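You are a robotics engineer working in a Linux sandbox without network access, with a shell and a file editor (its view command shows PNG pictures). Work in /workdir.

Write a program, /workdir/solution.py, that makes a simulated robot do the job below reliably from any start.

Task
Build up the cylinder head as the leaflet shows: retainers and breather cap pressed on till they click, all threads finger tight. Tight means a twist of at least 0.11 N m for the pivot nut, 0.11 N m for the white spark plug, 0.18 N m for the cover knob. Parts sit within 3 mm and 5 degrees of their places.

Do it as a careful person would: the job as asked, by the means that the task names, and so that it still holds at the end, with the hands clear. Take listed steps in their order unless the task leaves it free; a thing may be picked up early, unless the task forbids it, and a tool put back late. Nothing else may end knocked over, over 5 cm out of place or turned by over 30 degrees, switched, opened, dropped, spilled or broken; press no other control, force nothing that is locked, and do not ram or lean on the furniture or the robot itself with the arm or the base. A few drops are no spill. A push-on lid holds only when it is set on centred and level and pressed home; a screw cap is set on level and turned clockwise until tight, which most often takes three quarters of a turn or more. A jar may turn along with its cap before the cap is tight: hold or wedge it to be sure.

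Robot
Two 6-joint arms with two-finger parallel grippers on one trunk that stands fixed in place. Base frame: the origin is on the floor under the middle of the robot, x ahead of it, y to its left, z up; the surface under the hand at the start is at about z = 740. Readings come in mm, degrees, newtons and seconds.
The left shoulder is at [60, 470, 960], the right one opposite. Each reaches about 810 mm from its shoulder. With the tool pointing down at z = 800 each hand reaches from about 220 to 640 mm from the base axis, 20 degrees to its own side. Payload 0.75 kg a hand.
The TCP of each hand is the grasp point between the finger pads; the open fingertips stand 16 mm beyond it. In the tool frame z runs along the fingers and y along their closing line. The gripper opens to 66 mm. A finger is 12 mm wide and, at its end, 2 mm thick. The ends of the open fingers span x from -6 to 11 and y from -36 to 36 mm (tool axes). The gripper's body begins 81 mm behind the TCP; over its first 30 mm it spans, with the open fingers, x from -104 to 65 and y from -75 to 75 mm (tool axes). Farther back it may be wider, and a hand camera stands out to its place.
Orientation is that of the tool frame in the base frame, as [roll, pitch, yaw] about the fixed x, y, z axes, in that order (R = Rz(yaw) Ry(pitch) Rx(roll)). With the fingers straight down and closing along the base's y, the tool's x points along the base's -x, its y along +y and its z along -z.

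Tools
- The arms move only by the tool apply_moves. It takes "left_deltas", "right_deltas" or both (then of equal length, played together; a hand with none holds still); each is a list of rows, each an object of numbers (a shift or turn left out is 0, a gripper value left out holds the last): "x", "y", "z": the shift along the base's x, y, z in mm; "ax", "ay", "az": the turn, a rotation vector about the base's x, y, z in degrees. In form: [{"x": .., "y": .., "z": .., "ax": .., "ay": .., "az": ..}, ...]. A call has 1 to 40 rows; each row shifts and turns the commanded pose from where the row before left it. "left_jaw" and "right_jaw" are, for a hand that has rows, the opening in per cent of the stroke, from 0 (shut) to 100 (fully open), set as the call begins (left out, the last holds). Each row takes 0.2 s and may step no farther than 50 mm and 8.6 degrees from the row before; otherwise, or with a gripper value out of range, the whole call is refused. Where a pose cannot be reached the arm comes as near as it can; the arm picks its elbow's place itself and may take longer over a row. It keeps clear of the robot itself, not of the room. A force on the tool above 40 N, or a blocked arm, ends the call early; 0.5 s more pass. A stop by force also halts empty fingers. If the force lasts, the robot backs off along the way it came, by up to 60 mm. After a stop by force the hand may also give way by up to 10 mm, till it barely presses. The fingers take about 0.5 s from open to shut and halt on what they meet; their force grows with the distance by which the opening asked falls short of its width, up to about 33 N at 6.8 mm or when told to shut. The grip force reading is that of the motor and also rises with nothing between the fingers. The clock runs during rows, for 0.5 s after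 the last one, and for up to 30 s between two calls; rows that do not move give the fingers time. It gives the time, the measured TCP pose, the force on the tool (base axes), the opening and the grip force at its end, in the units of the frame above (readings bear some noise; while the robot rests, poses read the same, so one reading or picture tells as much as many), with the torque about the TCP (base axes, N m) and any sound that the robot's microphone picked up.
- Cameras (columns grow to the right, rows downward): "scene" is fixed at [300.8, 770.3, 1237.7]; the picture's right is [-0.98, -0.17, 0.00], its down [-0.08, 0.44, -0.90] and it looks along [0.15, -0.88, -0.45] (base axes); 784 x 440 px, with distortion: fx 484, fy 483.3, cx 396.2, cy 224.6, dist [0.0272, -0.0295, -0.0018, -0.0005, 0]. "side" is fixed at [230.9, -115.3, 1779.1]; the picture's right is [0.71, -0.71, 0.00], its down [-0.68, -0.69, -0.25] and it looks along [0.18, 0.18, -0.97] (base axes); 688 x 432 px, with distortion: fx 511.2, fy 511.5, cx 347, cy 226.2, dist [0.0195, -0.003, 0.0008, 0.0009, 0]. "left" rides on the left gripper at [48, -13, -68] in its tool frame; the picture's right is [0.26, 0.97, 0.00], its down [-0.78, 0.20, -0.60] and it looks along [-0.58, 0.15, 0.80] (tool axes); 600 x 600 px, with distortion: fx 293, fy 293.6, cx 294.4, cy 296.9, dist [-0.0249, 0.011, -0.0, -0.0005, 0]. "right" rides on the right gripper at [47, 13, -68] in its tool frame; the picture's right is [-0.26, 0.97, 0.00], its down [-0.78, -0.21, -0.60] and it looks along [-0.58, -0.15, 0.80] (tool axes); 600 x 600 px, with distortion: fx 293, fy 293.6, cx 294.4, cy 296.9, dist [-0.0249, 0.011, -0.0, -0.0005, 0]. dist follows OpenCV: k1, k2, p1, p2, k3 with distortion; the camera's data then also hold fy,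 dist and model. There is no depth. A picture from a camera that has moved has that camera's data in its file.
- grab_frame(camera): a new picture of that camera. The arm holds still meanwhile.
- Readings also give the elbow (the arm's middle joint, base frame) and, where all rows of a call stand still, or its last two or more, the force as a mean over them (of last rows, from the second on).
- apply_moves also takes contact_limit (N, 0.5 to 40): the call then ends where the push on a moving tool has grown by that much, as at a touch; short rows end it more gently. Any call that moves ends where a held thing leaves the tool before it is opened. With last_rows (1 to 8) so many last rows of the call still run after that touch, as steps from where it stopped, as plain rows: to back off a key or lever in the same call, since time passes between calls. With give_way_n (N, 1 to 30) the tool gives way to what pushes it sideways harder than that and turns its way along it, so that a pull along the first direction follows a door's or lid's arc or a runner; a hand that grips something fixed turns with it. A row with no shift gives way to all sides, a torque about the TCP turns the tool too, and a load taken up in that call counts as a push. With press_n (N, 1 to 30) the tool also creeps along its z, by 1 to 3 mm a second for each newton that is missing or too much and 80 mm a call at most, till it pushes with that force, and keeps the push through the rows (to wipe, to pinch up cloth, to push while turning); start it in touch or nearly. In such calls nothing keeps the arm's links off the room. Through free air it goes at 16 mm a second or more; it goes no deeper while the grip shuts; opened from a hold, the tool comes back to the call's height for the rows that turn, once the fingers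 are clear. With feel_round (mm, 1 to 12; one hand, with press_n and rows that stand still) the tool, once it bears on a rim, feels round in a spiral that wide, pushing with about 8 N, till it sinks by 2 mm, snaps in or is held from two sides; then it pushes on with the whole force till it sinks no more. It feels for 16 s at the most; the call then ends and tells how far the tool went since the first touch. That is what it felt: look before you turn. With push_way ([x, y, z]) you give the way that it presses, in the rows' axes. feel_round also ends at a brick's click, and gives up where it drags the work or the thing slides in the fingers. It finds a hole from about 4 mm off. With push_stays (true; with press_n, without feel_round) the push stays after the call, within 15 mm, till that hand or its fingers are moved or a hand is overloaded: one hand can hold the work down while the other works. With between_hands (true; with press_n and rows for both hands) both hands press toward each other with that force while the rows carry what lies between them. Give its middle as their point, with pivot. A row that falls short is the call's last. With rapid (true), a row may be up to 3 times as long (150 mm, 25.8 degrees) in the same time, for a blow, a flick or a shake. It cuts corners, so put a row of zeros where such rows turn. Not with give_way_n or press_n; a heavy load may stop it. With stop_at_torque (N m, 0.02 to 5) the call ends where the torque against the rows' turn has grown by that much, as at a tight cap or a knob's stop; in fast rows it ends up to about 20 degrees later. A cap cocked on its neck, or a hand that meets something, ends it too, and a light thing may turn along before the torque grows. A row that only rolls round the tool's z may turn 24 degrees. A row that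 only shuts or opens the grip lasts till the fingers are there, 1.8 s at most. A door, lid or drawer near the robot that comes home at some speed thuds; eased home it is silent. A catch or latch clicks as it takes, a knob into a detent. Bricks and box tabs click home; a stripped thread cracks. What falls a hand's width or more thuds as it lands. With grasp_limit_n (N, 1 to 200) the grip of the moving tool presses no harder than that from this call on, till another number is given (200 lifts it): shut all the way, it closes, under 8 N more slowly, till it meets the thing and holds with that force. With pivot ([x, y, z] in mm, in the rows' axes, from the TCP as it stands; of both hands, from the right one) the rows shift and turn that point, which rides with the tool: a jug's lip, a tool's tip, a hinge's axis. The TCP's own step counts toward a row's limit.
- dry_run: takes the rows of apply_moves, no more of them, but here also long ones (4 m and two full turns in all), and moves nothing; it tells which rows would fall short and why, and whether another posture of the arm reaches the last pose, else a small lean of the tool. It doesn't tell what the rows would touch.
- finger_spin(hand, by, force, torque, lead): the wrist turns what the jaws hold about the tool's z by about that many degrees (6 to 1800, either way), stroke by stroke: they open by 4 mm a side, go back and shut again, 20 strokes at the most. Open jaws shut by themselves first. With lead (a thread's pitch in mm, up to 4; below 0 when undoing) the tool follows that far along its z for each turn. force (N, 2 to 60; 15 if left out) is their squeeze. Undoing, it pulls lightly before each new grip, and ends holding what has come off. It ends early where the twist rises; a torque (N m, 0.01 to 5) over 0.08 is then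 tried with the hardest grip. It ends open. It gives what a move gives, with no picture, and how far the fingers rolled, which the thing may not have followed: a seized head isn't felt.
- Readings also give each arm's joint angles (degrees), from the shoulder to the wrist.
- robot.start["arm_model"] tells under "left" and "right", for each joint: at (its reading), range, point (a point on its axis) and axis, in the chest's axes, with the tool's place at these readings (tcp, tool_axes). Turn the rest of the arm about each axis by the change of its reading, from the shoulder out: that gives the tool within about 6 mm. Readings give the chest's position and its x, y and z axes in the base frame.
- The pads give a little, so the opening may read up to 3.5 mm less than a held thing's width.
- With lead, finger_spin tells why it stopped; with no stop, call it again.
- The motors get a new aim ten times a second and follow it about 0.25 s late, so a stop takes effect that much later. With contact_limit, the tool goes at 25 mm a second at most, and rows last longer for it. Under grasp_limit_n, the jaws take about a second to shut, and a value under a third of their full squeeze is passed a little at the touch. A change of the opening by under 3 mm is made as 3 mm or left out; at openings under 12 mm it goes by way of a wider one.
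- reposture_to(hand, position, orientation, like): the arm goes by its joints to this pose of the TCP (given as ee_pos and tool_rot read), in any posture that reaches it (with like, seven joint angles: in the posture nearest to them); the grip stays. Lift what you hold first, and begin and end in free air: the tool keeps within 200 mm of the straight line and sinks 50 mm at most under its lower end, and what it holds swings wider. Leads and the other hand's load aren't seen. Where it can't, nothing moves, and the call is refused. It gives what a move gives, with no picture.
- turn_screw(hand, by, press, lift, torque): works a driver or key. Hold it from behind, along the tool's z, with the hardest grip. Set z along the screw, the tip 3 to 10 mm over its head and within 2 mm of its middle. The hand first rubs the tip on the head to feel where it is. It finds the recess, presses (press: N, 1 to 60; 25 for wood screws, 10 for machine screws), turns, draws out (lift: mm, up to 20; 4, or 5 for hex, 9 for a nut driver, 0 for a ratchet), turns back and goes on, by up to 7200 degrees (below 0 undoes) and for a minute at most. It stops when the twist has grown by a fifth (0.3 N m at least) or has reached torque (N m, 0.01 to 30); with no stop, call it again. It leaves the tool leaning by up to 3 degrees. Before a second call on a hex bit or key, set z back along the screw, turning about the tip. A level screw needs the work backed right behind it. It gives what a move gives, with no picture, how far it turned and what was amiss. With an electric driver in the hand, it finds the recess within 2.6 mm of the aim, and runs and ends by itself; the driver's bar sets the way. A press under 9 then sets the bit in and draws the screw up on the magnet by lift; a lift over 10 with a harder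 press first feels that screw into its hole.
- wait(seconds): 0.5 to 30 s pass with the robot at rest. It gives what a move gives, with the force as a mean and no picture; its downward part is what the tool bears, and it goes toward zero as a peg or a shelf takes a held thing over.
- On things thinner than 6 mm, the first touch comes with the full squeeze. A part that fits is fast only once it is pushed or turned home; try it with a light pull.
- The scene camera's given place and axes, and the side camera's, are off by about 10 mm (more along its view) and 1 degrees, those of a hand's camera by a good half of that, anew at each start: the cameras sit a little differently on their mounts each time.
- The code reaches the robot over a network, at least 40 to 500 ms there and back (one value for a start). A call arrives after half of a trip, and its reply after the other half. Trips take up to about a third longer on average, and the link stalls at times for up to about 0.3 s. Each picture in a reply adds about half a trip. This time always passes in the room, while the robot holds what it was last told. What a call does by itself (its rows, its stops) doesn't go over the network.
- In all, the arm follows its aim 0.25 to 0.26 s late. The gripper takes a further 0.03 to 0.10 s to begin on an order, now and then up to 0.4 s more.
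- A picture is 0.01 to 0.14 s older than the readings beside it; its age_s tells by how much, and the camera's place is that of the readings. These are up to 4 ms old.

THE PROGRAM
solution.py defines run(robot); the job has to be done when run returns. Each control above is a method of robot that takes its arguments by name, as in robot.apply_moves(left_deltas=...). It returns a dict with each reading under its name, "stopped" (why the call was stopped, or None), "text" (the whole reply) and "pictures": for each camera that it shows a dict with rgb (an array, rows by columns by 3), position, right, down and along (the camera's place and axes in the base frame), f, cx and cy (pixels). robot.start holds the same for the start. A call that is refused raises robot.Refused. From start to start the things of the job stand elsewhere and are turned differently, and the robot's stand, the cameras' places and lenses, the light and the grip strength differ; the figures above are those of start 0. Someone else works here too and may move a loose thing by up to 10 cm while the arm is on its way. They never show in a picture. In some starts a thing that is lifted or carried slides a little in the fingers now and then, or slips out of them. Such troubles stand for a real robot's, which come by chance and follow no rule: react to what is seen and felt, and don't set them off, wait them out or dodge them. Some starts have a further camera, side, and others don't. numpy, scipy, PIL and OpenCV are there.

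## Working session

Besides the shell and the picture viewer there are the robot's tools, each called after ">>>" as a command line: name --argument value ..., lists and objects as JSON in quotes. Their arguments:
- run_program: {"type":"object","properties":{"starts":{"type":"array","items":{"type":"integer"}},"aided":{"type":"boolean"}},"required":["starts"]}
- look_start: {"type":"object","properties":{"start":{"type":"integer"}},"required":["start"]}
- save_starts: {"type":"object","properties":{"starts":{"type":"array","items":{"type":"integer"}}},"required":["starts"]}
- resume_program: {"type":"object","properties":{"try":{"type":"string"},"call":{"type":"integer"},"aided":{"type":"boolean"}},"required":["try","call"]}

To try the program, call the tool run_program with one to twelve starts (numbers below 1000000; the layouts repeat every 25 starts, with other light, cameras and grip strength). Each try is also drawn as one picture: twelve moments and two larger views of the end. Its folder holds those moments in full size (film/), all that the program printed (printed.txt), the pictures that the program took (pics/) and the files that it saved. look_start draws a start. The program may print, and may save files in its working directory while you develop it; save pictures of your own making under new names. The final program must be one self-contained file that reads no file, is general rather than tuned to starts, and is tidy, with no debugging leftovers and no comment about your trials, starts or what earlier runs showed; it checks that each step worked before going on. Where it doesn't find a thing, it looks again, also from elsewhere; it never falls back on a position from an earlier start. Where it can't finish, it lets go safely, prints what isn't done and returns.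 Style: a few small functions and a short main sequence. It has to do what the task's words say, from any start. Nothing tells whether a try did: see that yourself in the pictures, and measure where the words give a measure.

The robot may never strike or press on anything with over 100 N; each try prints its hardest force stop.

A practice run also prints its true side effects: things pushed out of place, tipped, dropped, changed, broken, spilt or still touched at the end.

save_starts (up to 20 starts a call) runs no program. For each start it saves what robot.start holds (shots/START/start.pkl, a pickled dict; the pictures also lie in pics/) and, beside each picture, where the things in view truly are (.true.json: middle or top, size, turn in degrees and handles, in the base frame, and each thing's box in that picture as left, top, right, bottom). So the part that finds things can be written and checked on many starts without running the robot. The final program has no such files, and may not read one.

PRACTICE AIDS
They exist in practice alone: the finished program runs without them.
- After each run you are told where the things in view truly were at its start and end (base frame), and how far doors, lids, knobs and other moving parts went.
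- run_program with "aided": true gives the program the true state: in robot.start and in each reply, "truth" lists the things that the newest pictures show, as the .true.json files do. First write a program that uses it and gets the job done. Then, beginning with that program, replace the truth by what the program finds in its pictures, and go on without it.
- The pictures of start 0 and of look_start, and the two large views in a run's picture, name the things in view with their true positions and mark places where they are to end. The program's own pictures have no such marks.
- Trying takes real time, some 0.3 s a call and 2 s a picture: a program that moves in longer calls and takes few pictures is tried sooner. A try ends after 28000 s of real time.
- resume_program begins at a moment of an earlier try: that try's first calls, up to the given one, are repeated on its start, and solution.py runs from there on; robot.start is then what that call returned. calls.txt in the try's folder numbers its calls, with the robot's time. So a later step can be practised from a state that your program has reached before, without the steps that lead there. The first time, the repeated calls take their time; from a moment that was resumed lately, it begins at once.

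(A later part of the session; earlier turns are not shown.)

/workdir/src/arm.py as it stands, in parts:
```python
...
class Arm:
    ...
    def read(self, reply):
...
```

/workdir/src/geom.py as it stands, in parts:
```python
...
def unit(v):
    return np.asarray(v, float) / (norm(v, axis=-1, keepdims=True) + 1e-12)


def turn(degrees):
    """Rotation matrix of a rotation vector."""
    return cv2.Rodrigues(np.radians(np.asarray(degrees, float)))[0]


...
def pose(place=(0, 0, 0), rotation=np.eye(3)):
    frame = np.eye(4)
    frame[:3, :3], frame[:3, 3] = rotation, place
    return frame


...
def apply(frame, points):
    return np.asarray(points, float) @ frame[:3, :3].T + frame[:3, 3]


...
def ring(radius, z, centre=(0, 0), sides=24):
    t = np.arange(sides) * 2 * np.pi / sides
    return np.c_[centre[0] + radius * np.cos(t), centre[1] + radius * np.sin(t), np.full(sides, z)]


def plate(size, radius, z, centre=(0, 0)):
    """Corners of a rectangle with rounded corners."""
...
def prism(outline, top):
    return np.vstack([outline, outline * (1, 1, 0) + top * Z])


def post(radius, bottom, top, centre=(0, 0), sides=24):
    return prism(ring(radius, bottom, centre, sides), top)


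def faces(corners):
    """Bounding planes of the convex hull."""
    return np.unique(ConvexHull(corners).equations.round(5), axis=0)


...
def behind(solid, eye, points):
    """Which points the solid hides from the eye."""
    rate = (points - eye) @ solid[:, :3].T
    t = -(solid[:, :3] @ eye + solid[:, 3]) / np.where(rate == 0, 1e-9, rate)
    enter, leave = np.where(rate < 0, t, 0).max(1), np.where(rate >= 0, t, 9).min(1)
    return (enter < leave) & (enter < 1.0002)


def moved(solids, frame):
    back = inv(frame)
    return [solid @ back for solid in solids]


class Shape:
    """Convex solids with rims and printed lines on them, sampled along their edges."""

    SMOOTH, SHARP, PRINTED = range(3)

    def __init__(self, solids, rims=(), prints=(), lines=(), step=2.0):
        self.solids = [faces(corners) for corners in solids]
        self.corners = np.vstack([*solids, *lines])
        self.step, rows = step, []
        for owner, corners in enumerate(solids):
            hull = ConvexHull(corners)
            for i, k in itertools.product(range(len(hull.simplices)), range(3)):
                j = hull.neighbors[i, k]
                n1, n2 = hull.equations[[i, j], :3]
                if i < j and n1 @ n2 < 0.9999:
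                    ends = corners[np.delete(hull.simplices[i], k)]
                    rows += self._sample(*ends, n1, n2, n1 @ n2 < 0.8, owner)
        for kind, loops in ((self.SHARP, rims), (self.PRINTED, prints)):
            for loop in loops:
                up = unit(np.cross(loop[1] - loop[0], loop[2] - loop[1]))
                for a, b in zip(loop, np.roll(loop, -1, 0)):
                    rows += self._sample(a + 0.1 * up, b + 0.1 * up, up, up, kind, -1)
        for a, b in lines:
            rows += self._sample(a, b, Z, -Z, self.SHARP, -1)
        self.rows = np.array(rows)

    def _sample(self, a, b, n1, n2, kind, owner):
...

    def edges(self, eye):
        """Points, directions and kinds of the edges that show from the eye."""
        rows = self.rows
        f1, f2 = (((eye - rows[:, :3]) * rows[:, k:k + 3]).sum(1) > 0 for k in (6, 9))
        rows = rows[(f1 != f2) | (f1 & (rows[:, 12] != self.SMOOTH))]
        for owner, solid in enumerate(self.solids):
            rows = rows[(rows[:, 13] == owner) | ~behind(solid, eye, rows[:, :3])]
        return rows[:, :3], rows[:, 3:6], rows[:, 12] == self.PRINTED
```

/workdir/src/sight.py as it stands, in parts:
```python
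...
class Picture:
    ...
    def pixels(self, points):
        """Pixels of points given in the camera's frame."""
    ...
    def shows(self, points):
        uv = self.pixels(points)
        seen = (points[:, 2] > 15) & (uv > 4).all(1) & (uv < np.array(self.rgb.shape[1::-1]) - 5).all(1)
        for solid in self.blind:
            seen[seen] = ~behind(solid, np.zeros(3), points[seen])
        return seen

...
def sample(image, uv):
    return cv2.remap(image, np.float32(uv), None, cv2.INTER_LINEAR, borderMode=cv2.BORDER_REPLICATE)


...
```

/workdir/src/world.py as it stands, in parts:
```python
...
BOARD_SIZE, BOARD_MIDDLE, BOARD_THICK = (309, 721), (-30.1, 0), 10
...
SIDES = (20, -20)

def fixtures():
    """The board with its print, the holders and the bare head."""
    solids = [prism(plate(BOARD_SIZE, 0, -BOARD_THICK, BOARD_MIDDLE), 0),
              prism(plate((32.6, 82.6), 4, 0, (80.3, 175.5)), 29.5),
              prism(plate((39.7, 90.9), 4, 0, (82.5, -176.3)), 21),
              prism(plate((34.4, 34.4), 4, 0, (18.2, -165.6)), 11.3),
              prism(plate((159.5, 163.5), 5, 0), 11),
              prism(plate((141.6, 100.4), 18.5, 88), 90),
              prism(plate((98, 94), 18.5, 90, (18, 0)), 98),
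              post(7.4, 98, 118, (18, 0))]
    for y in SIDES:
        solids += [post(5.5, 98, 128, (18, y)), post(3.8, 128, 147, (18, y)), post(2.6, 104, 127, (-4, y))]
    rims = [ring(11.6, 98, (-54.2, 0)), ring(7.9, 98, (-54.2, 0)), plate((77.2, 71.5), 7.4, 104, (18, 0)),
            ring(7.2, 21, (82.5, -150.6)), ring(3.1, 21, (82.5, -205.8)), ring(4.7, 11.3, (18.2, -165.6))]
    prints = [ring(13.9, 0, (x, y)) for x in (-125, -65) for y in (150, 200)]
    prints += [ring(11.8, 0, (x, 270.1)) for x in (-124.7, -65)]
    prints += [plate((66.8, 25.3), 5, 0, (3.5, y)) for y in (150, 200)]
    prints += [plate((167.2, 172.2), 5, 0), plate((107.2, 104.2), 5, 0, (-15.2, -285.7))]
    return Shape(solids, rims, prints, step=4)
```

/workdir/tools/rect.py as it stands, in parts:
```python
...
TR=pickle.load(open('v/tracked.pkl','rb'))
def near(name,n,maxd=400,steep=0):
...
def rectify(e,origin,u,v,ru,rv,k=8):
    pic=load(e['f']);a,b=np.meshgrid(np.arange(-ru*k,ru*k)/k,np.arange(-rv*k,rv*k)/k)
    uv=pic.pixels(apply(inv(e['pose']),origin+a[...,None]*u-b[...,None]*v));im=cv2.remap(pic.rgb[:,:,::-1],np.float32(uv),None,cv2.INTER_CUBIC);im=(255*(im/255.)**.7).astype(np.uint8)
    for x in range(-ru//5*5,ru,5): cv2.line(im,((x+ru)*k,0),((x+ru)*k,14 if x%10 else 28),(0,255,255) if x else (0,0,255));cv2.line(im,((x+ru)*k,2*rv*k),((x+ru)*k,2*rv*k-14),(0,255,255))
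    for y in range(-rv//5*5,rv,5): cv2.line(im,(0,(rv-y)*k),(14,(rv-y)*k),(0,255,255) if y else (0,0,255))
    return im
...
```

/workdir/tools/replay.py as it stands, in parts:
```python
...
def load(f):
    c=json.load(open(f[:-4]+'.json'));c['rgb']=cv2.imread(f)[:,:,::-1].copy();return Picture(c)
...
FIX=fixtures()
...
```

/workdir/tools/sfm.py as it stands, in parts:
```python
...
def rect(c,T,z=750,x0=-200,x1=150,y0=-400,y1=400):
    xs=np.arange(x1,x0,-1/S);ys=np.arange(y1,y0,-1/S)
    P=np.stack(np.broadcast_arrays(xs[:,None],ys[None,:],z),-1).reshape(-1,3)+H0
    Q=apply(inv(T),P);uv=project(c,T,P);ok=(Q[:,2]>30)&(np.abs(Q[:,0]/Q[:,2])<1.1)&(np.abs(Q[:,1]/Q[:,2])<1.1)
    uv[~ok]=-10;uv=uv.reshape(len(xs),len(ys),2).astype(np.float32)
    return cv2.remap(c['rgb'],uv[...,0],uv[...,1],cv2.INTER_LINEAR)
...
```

View /workdir/v/a.png

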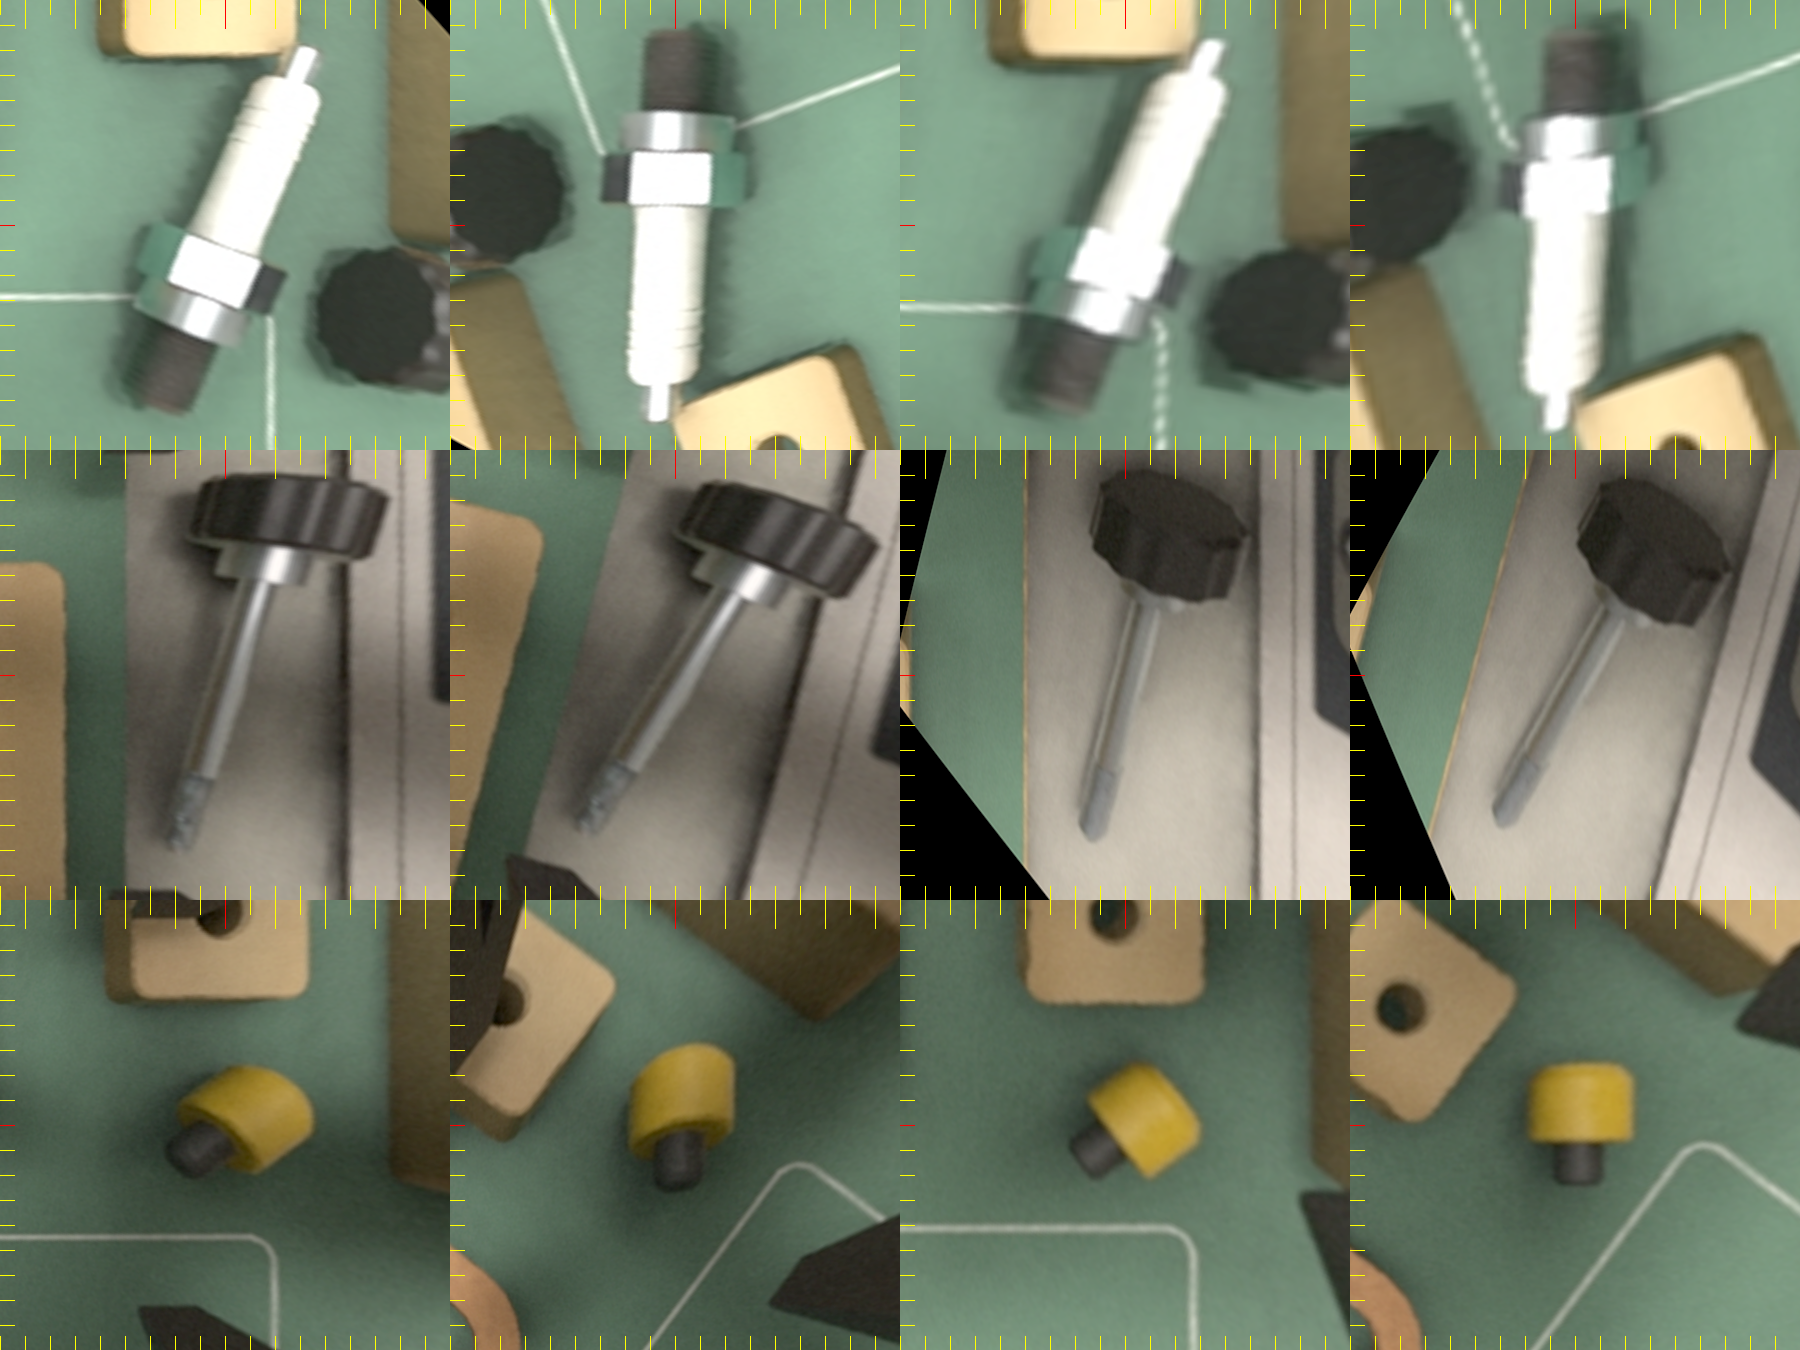

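```bash
cd /workdir; cat > /tmp/t.py <<'E'
import sys; sys.path.insert(0,'/workdir/tools')
from rect import *
def top(name,z,r,k,n,steep=.8):
    o=[]
    for d,e,t in near(name,n,steep=steep):
        R=turn(t['yaw']*Z);o.append(rectify(e,t['at']*(1,1,0)+z*Z,R@X,R@Y,*r,k));print(name,e['f'],int(d),t['size'],t['at'],t['yaw'],t['tilt'])
    return o
a=top('rocker arm',10,(20,35),8,3)
for d,e,t in [c for c in near('rocker arm',200) if unit(c[1]['pose'][:3,3]-c[2]['at'])[2]<.62 and abs(unit(c[1]['pose'][:3,3]-c[2]['at'])@turn(c[2]['yaw']*Z)@X)>.6 and c[2]['tilt']==0][:2]:
    R=turn(t['yaw']*Z);v=unit(e['pose'][:3,3]-t['at']);a.append(rectify(e,t['at'],unit(np.cross(R@Y,v))*np.sign(np.cross(R@Y,v)[2]),R@Y,20,35,8));print(v@R,d)
b=top('cover',65,(56,56),4,40);b=[b[0]]
b=top('rocker cover',65,(56,56),4,2)+top('gasket',12,(56,56),4,1)+[np.hstack([np.vstack(top('nut',13,(14,14),8,2)),np.vstack(top('retainer',7,(14,14),8,2))])]
a=np.hstack(a);b=np.hstack(b);W=max(a.shape[1],b.shape[1])
cv2.imwrite('v/a.png',np.vstack([np.pad(x,((0,0),(0,W-x.shape[1]),(0,0))) for x in(a,b)]))
E
python /tmp/t.py | tail -14
```

```text
cover runs/005_start7/pics/050_right.png 326 [94.0, 98.0, 65.0] [  94. -333.   32.] -178.0 9
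cover runs/005_start1/pics/051_right.png 327 [27.0, 27.0, 76.0] [126. -77.   5.] -4.0 71
cover runs/005_start3/pics/062_right.png 330 [27.0, 27.0, 76.0] [ 131. -247.    3.] -127.0 90
cover runs/005_start21/pics/033_right.png 339 [94.0, 98.0, 65.0] [ -24. -358.   33.] -29.0 0
cover runs/005_start21/pics/050_right.png 344 [94.0, 98.0, 65.0] [ -24. -358.   33.] -29.0 0
cover runs/005_start3/pics/059_right.png 350 [27.0, 27.0, 76.0] [ 131. -247.    3.] -127.0 90
cover runs/004_start11/pics/051_right.png 361 [27.0, 27.0, 76.0] [ 145. -151.   -1.] 15.0 80
rocker cover runs/004_start11/pics/069_right.png 163 [94.0, 98.0, 65.0] [  69. -320.   33.] 115.0 0
rocker cover runs/005_start3/pics/054_right.png 201 [94.0, 98.0, 65.0] [ -67. -286.   33.] 1.0 0
gasket runs/004_start11/pics/081_right.png 203 [94.0, 98.0, 4.0] [ -75. -165.   10.] -90.0 0
nut runs/004_start11/pics/096_left.png 107 [17.0, 16.0, 13.0] [-43. 266.   7.] 84.0 0
nut runs/004_start11/pics/091_left.png 121 [17.0, 16.0, 13.0] [-18. 347.   7.] 45.0 0
retainer runs/004_start11/pics/085_right.png 131 [21.0, 20.0, 7.0] [-118.  -49.    4.] -178.0 0
retainer runs/005_start30/pics/015_left.png 193 [21.0, 20.0, 7.0] [-85. 219.   4.] 6.0 0
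```

View /workdir/v/a.png

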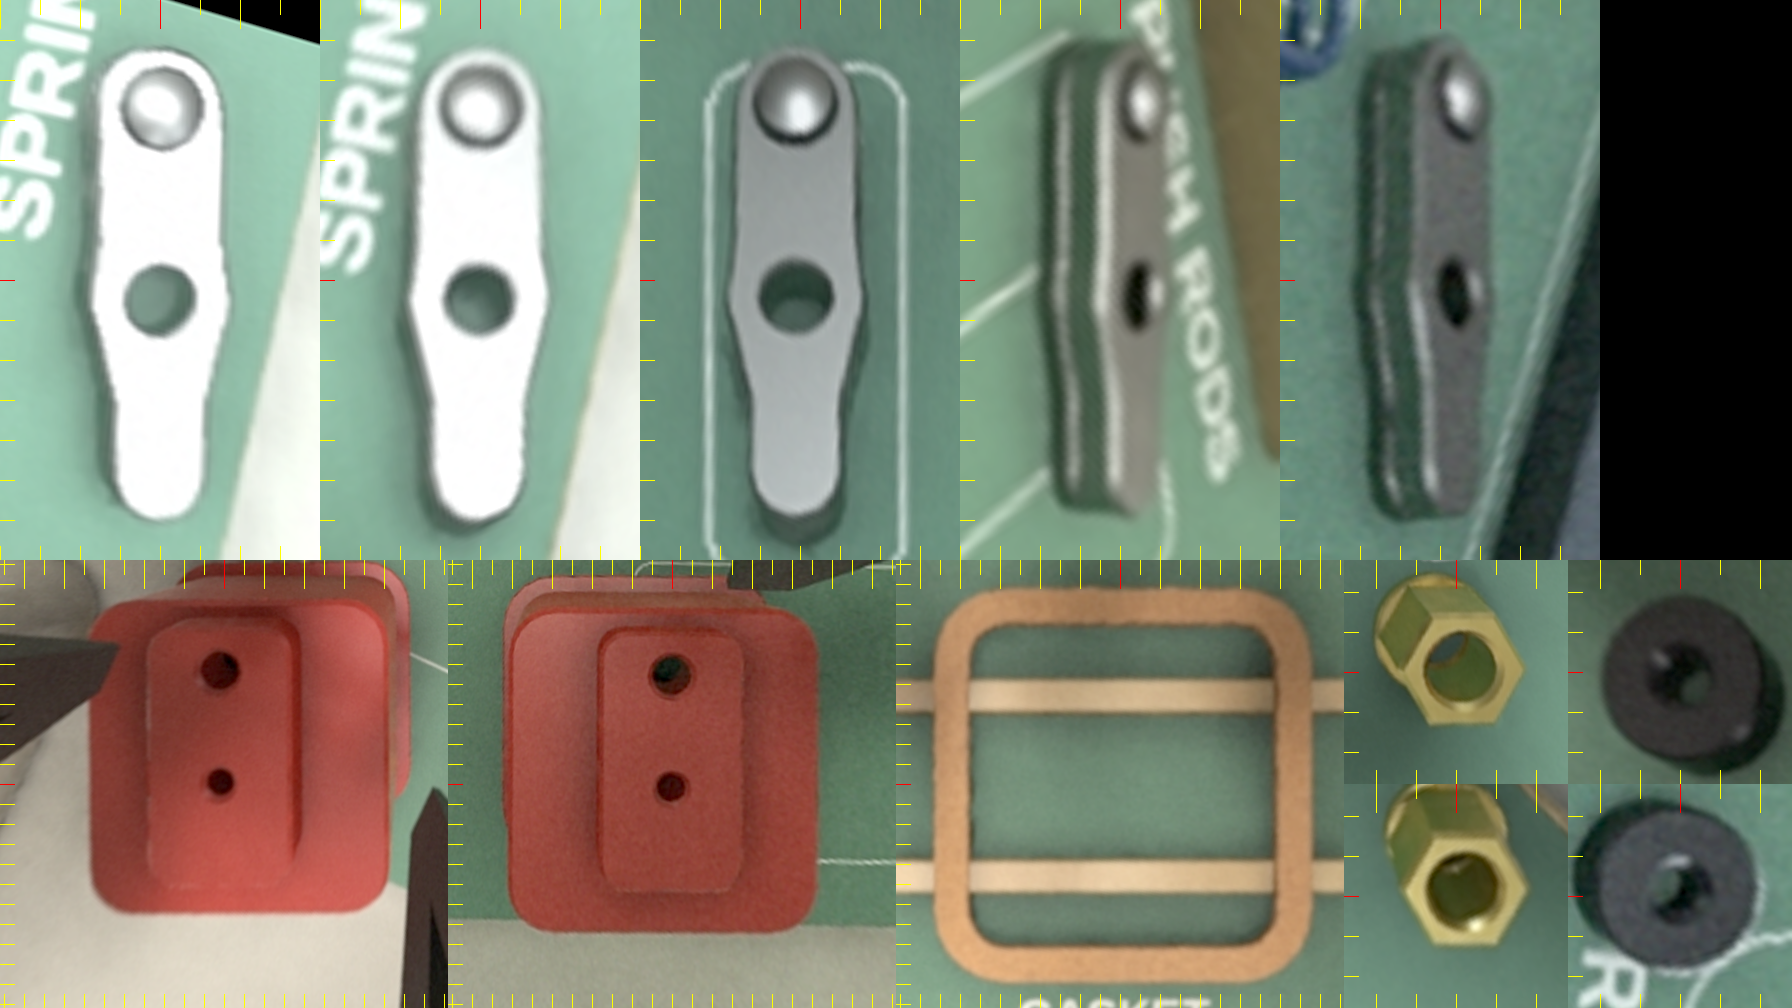

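```bash
cd /workdir
python - <<'E'
s=open('src/geom.py').read()
s=s.replace('''        self.step, rows = step, []
''','''        self.step, rows, skin = step, [], []
''')
s=s.replace('''            hull = ConvexHull(corners)
            for i, k''','''            hull = ConvexHull(corners)
            skin += [np.r_[p, hull.equations[i, :3], owner] for i, p in scatter(corners[hull.simplices], 2 * step ** 2)]
            for i, k''')
s=s.replace('''        self.rows = np.array(rows)
''','''        self.rows, self.skin = np.array(rows), np.array(skin)
''')
s=s.replace('''class Shape:''','''def scatter(triangles, area):
    """About one point for each `area` of the triangles, with the number of its triangle."""
    total = np.cumsum(norm(np.cross(*(triangles[:, 1:] - triangles[:, :1]).transpose(1, 0, 2)), axis=1) / 2)
    for n, i in enumerate(np.searchsorted(total, np.arange(area / 2, total[-1], area))):
        a, b = sorted((n * 0.7549 % 1, n * 0.5698 % 1))
        yield i, (a, b - a, 1 - b) @ triangles[i]


class Shape:''')
a=s.index('    def edges(')
s=s[:a]+'''    def _unhidden(self, rows, eye):
        for owner, solid in enumerate(self.solids):
            rows = rows[(rows[:, -1] == owner) | ~behind(solid, eye, rows[:, :3])]
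        return rows

    def edges(self, eye):
        """Points, directions and kinds of the edges that show from the eye."""
        rows = self.rows
        f1, f2 = (((eye - rows[:, :3]) * rows[:, k:k + 3]).sum(1) > 0 for k in (6, 9))
        rows = self._unhidden(rows[(f1 != f2) | (f1 & (rows[:, 12] != self.SMOOTH))], eye)
        return rows[:, :3], rows[:, 3:6], rows[:, 12] == self.PRINTED

    def surface(self, eye):
        """Points of the surface that shows from the eye, the area that each shows, and its solid."""
        rows = self._unhidden(self.skin[((eye - self.skin[:, :3]) * self.skin[:, 3:6]).sum(1) > 0], eye)
        return rows[:, :3], 2 * self.step ** 2 * (unit(eye - rows[:, :3]) * rows[:, 3:6]).sum(1), rows[:, 6].astype(int)
'''
open('src/geom.py','w').write(s)
E
cat > /tmp/t.py <<'E'
import sys; sys.path.insert(0,'/workdir/tools')
from rect import *
for d,(D,th) in TR.items():
  for h in('left','right'):
    V={}
    for e in [e for e in D if h in e['f'][-10:] and e['share']>.7][:12]:
        pic=load(e['f']);pic.blind=e['blind'];im=cv2.GaussianBlur(pic.rgb.astype(np.float32),(0,0),1)
        def col(P):
            Q=apply(inv(e['pose']),P);Q=Q[pic.shows(Q)];return sample(im,pic.pixels(Q)[None])[0] if len(Q) else np.zeros((0,3))
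        g=np.mgrid[-180:120:10,-350:350:10].reshape(2,-1).T;c=col(np.c_[g,0*g[:,0]]);c=c[c[:,1]>1.15*c[:,0]]
        if len(c)<30: continue
        G=np.median(c,0);V.setdefault('G',[]).append(G)
        c=col(np.array([(x,y,-10) for x in range(-150,180,20) for y in(-390,390,430)]+[(150,y,-10) for y in range(-350,350,20)]))
        if len(c)>5: V.setdefault('table',[]).append(np.median(c,0)/G)
        for t in th:
            n=t['name'].split()[-1];p={'retainer':ring(7,3.5),'nut':ring(5.7,6.5),'arm':np.array([[0,10,3.5],[0,-15,3.5]])@turn(t['yaw']*Z).T,'cap':ring(2,3),'spring':ring(8.7,10),'cover':ring(12,32)}.get(n)
            if p is None or (t['tilt'] and n!='cap'): continue
            c=col(t['at']+p)
            if len(c)==len(p): V.setdefault(n,[]).append(np.median(c,0)/G)
    print(d[9:],h[0],' '.join(f"{k} {np.median(v,0).round(2 if k!='G' else 0)}" for k,v in sorted(V.items())))
E
python /tmp/t.py
```

```text
start11 l G [ 95. 139. 115.] arm [1.19 0.88 1.  ] cap [1.05 0.76 0.67] cover [1.71 0.95 1.  ] nut [1.59 1.06 0.71] retainer [0.41 0.31 0.38] spring [0.84 0.87 1.06] table [1.77 1.22 1.19]
start11 r G [ 97. 132. 103.] arm [0.77 0.54 0.63] cap [2.62 1.61 0.84] cover [2.07 0.48 0.5 ] nut [1.11 0.78 0.69] retainer [0.54 0.39 0.46] spring [0.7  0.67 0.97] table [1.92 1.34 1.52]
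start1 l G [ 86. 125.  95.] arm [1.56 1.03 1.18] cap [1.67 1.18 1.38] cover [2.23 0.67 0.73] nut [1.41 0.91 0.58] retainer [0.53 0.4  0.46] spring [0.74 0.71 1.03] table [2.02 1.38 1.58]
start1 r G [ 84. 117.  90.] arm [1.07 0.76 0.87] cap [2.07 1.29 0.64] cover [2.17 0.48 0.5 ] retainer [1.   0.74 0.92] spring [0.8  0.79 1.18] table [2.   1.43 1.61]
start13 l G [ 71. 108.  91.] arm [1.17 0.81 0.93] cap [0.93 0.62 0.53] nut [1.25 0.74 0.47] retainer [0.51 0.37 0.4 ] spring [0.74 0.61 0.85] table [2.   1.39 1.56]
start13 r G [ 78. 111.  89.] arm [0.94 0.66 0.77] cap [2.04 1.2  0.52] cover [1.86 0.44 0.48] retainer [0.34 0.25 0.3 ] spring [0.68 0.67 0.94] table [1.88 1.31 1.48]
start21 l G [67. 92. 71.] arm [1.21 0.84 0.98] cap [1.08 0.76 0.33] cover [1.82 0.47 0.5 ] nut [1.93 1.26 0.94] retainer [1.17 0.84 0.76] spring [1.1  0.98 1.15] table [2.04 1.39 1.57]
start21 r G [ 95. 132. 105.] arm [1.15 0.83 0.93] cap [1.51 0.92 0.44] cover [2.07 0.48 0.5 ] nut [1.4  0.97 0.72] retainer [0.6  0.44 0.47] spring [1.1  0.84 1.1 ] table [1.98 1.38 1.56]
start3 l G [ 88. 131. 100.] arm [1.08 0.76 0.89] cap [2.41 1.5  0.66] nut [1.61 1.08 0.79] retainer [0.53 0.37 0.44] spring [0.85 0.79 1.08] table [2.   1.41 1.61]
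start3 r G [ 78. 114.  82.] arm [1.04 0.71 0.84] cap [2.74 1.64 0.77] cover [1.87 0.47 0.54] nut [1.14 0.83 0.61] retainer [0.68 0.5  0.53] spring [0.78 0.73 1.13] table [1.84 1.33 1.49]
start30 l G [ 74. 114.  95.] arm [1.27 0.88 1.03] cap [1.17 0.89 1.02] nut [1.71 1.13 0.79] retainer [0.89 0.64 0.81] spring [0.85 0.81 1.13] table [2.04 1.39 1.56]
start30 r G [ 71. 106.  91.] arm [0.94 0.64 0.71] cap [2.28 1.38 0.62] cover [2.05 0.49 0.48] nut [1.51 1.16 0.91] retainer [0.49 0.42 0.46] spring [1.01 0.8  0.93] table [2.04 1.42 1.58]
start7 l G [113. 165. 139.] arm [2.04 1.38 1.66] cap [0.54 0.41 0.45] nut [1.3  0.86 0.56] retainer [0.47 0.35 0.42] spring [0.76 0.73 0.98] table [1.88 1.31 1.4 ]
start7 r G [ 92. 138. 114.] arm [0.86 0.6  0.68] cap [2.64 1.6  0.95] retainer [0.67 0.6  0.62] spring [0.69 0.68 0.97] table [1.99 1.38 1.52]
```

```bash
cd /workdir; python - <<'E'
s=open('src/world.py').read()
a=s.index('def fixtures')
s=s[:a]+'''BLOCKS = [(BOARD_SIZE, BOARD_MIDDLE, 0, 0), ((32.6, 82.6), (80.3, 175.5), 4, 29.5),
          ((39.7, 90.9), (82.5, -176.3), 4, 21), ((34.4, 34.4), (18.2, -165.6), 4, 11.3),
          ((159.5, 163.5), (0, 0), 5, 11), ((8, 120), (-52.5, -165), 0, 8), ((8, 120), (-97.5, -165), 0, 8)]
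ENGINE = prism(plate((141.6, 100.4), 18.5, 11), 90)
LEAFLET = prism(plate((1, 420), 0, -10, (192, 0)), 300) + np.outer(np.repeat((0, 150), 4), X)
TABLE = prism(plate((3000, 3000), 0, -500), -BOARD_THICK)


def fixtures():
    """The board with its print, the holders and the bare head."""
    solids = [prism(plate(size, radius, 0 if top else -BOARD_THICK, middle), top) for size, middle, radius, top in BLOCKS]
    solids += [ENGINE, prism(plate((98, 94), 18.5, 90, (18, 0)), 98), post(7.4, 98, 118, (18, 0))]
    for y in SIDES:
        solids += [post(5.5, 98, 128, (18, y)), post(3.8, 128, 147, (18, y)), post(2.6, 104, 127, (-4, y))]
    rims = [ring(11.6, 98, (-54.2, 0)), ring(7.9, 98, (-54.2, 0)), plate((77.2, 71.5), 7.4, 104, (18, 0)),
            ring(7.2, 21, (82.5, -150.6)), ring(3.1, 21, (82.5, -205.8)), ring(4.7, 11.3, (18.2, -165.6))]
    prints = [ring(13.9, 0, (x, y)) for x in (-125, -65) for y in (150, 200)]
    prints += [ring(11.8, 0, (x, 270.1)) for x in (-124.7, -65)]
    prints += [plate((66.8, 25.3), 5, 0, (3.5, y)) for y in (150, 200)]
    prints += [plate((167.2, 172.2), 5, 0), plate((107.2, 104.2), 5, 0, (-15.2, -285.7))]
    return Shape(solids, rims, prints, step=4)


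def floor_height(xy):
    """The height of what a thing would rest on there."""
    height = np.full(xy.shape[:-1], -float(BOARD_THICK))
    for size, middle, _, top in BLOCKS:
        height[(np.abs(xy[..., 0] - middle[0]) < size[0] / 2) & (np.abs(xy[..., 1] - middle[1]) < size[1] / 2)] = top
    return height


BLUE, YELLOW, RED, BLACK, WHITE, STEEL = range(6)
BOARD_COLOUR = np.float32([0.5, 0.72, 0.637])


def backdrop(picture, solids):
    """Masks of the pixels that should show bare board and bare table."""
    height, width = picture.rgb.shape[:2]
    grid = np.float32(np.mgrid[1.5:width:4, 1.5:height:4].T)
    matrix = np.vstack([np.c_[np.diag(picture.focal), picture.centre], Z])
    rays = np.c_[cv2.undistortPoints(grid.reshape(-1, 1, 2), matrix, picture.dist)[:, 0], np.ones(grid.size // 2)]
    rays, eye = rays @ picture.pose[:3, :3].T, picture.pose[:3, 3]
    top, low = (eye + rays * ((eye[2] - z) / np.maximum(-rays[:, 2:], 1e-3)) for z in (0.5, -BOARD_THICK))
    free = (rays[:, 2] < -0.2) & (low[:, 0] > -230) & (np.abs(low[:, :2]) < (290, 520)).all(1)
    for solid in solids + moved(picture.blind, picture.pose):
        free[free] = ~behind(solid, eye, top[free])
    board = floor_height(top) >= 0
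    masks = free & board, free & ~board & (floor_height(low) < 0)
    return [cv2.resize(np.float32(m).reshape(grid.shape[:2]), (width, height)) > 0.99 for m in masks]


def tints(picture, solids):
    """How much each pixel looks like each of the parts' colours, from -1 to 1, and where the ground is bare."""
    board, table = backdrop(picture, solids)
    rgb = cv2.GaussianBlur(np.float32(picture.rgb), (0, 0), 1) + 4
    green = rgb[..., 1] > 1.2 * rgb[..., 0]
    green &= board if (green & board).sum() > 500 else green
    colour = np.log(rgb * BOARD_COLOUR / (np.median(rgb[green], 0) if green.any() else 150 * BOARD_COLOUR))
    red, blue = colour[..., 0] - colour[..., 1], colour[..., 2] - colour[..., 1]
    odd = colour - board[..., None] * np.log(BOARD_COLOUR)
    off_hue = np.hypot(odd[..., 0] - odd[..., 1], odd[..., 2] - odd[..., 1])
    bare, light = board | table, 0
    for blur, spread in ((25, 1.0), (12, 0.3), (8, 0.15)):
        weight = np.float32(bare * np.exp(-(off_hue / 0.12) ** 2 - ((odd[..., 1] - light) / spread) ** 2))
        total, count = (cv2.blur(cv2.blur(a, (3 * blur, 3 * blur)), (3 * blur, 3 * blur)) for a in (weight * odd[..., 1], weight))
        light = (total + 0.01 * light) / (count + 0.01)
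    shade = colour[..., 1] - light
    maps = [cv2.dilate((blue - 0.15) / 0.1, np.ones((3, 3))), np.minimum((-blue - 0.3) / 0.12, (0.5 - red) / 0.1),
            (red - 0.5) / 0.2, bare * np.minimum((-shade - 0.65) / 0.25, (red + 0.25) / 0.08),
            bare * np.minimum((shade - np.where(board, -0.2, 0.03)) / 0.1, (0.22 - np.hypot(red, blue)) / 0.08),
            bare * np.maximum(np.maximum(off_hue / 0.12, np.abs(odd[..., 1] - light) / 0.17) - 1, -0.6)]
    return np.clip(maps, -1, 1), bare
'''
open('src/world.py','w').write(s)
E
cat > /tmp/t.py <<'E'
import sys; sys.path.insert(0,'/workdir/tools')
from rect import *
rows=[]
for f in('004_start11/pics/038_right','005_start3/pics/019_left','005_start7/pics/048_right'):
    D=TR['runs/'+f.split('/')[0]][0];e=[e for e in D if f in e['f']][0];pic=load(e['f']);pic.pose=e['pose'];pic.blind=e['blind']
    t=time.time();m,bare=tints(pic,FIX.solids[1:]+[faces(LEAFLET)]);print(time.time()-t)
    rows.append(np.hstack([pic.rgb[::-1,::-1,::-1]]+[np.uint8(127+127*m[list(k)].transpose(1,2,0))[::-1,::-1] for k in((0,1,2),(3,4,5))]))
cv2.imwrite('v/a.png',cv2.resize(np.vstack(rows),None,fx=.8,fy=.8,interpolation=cv2.INTER_AREA))
E
python /tmp/t.py
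```

```text
0.14176559448242188
0.08001875877380371
0.08664655685424805
```

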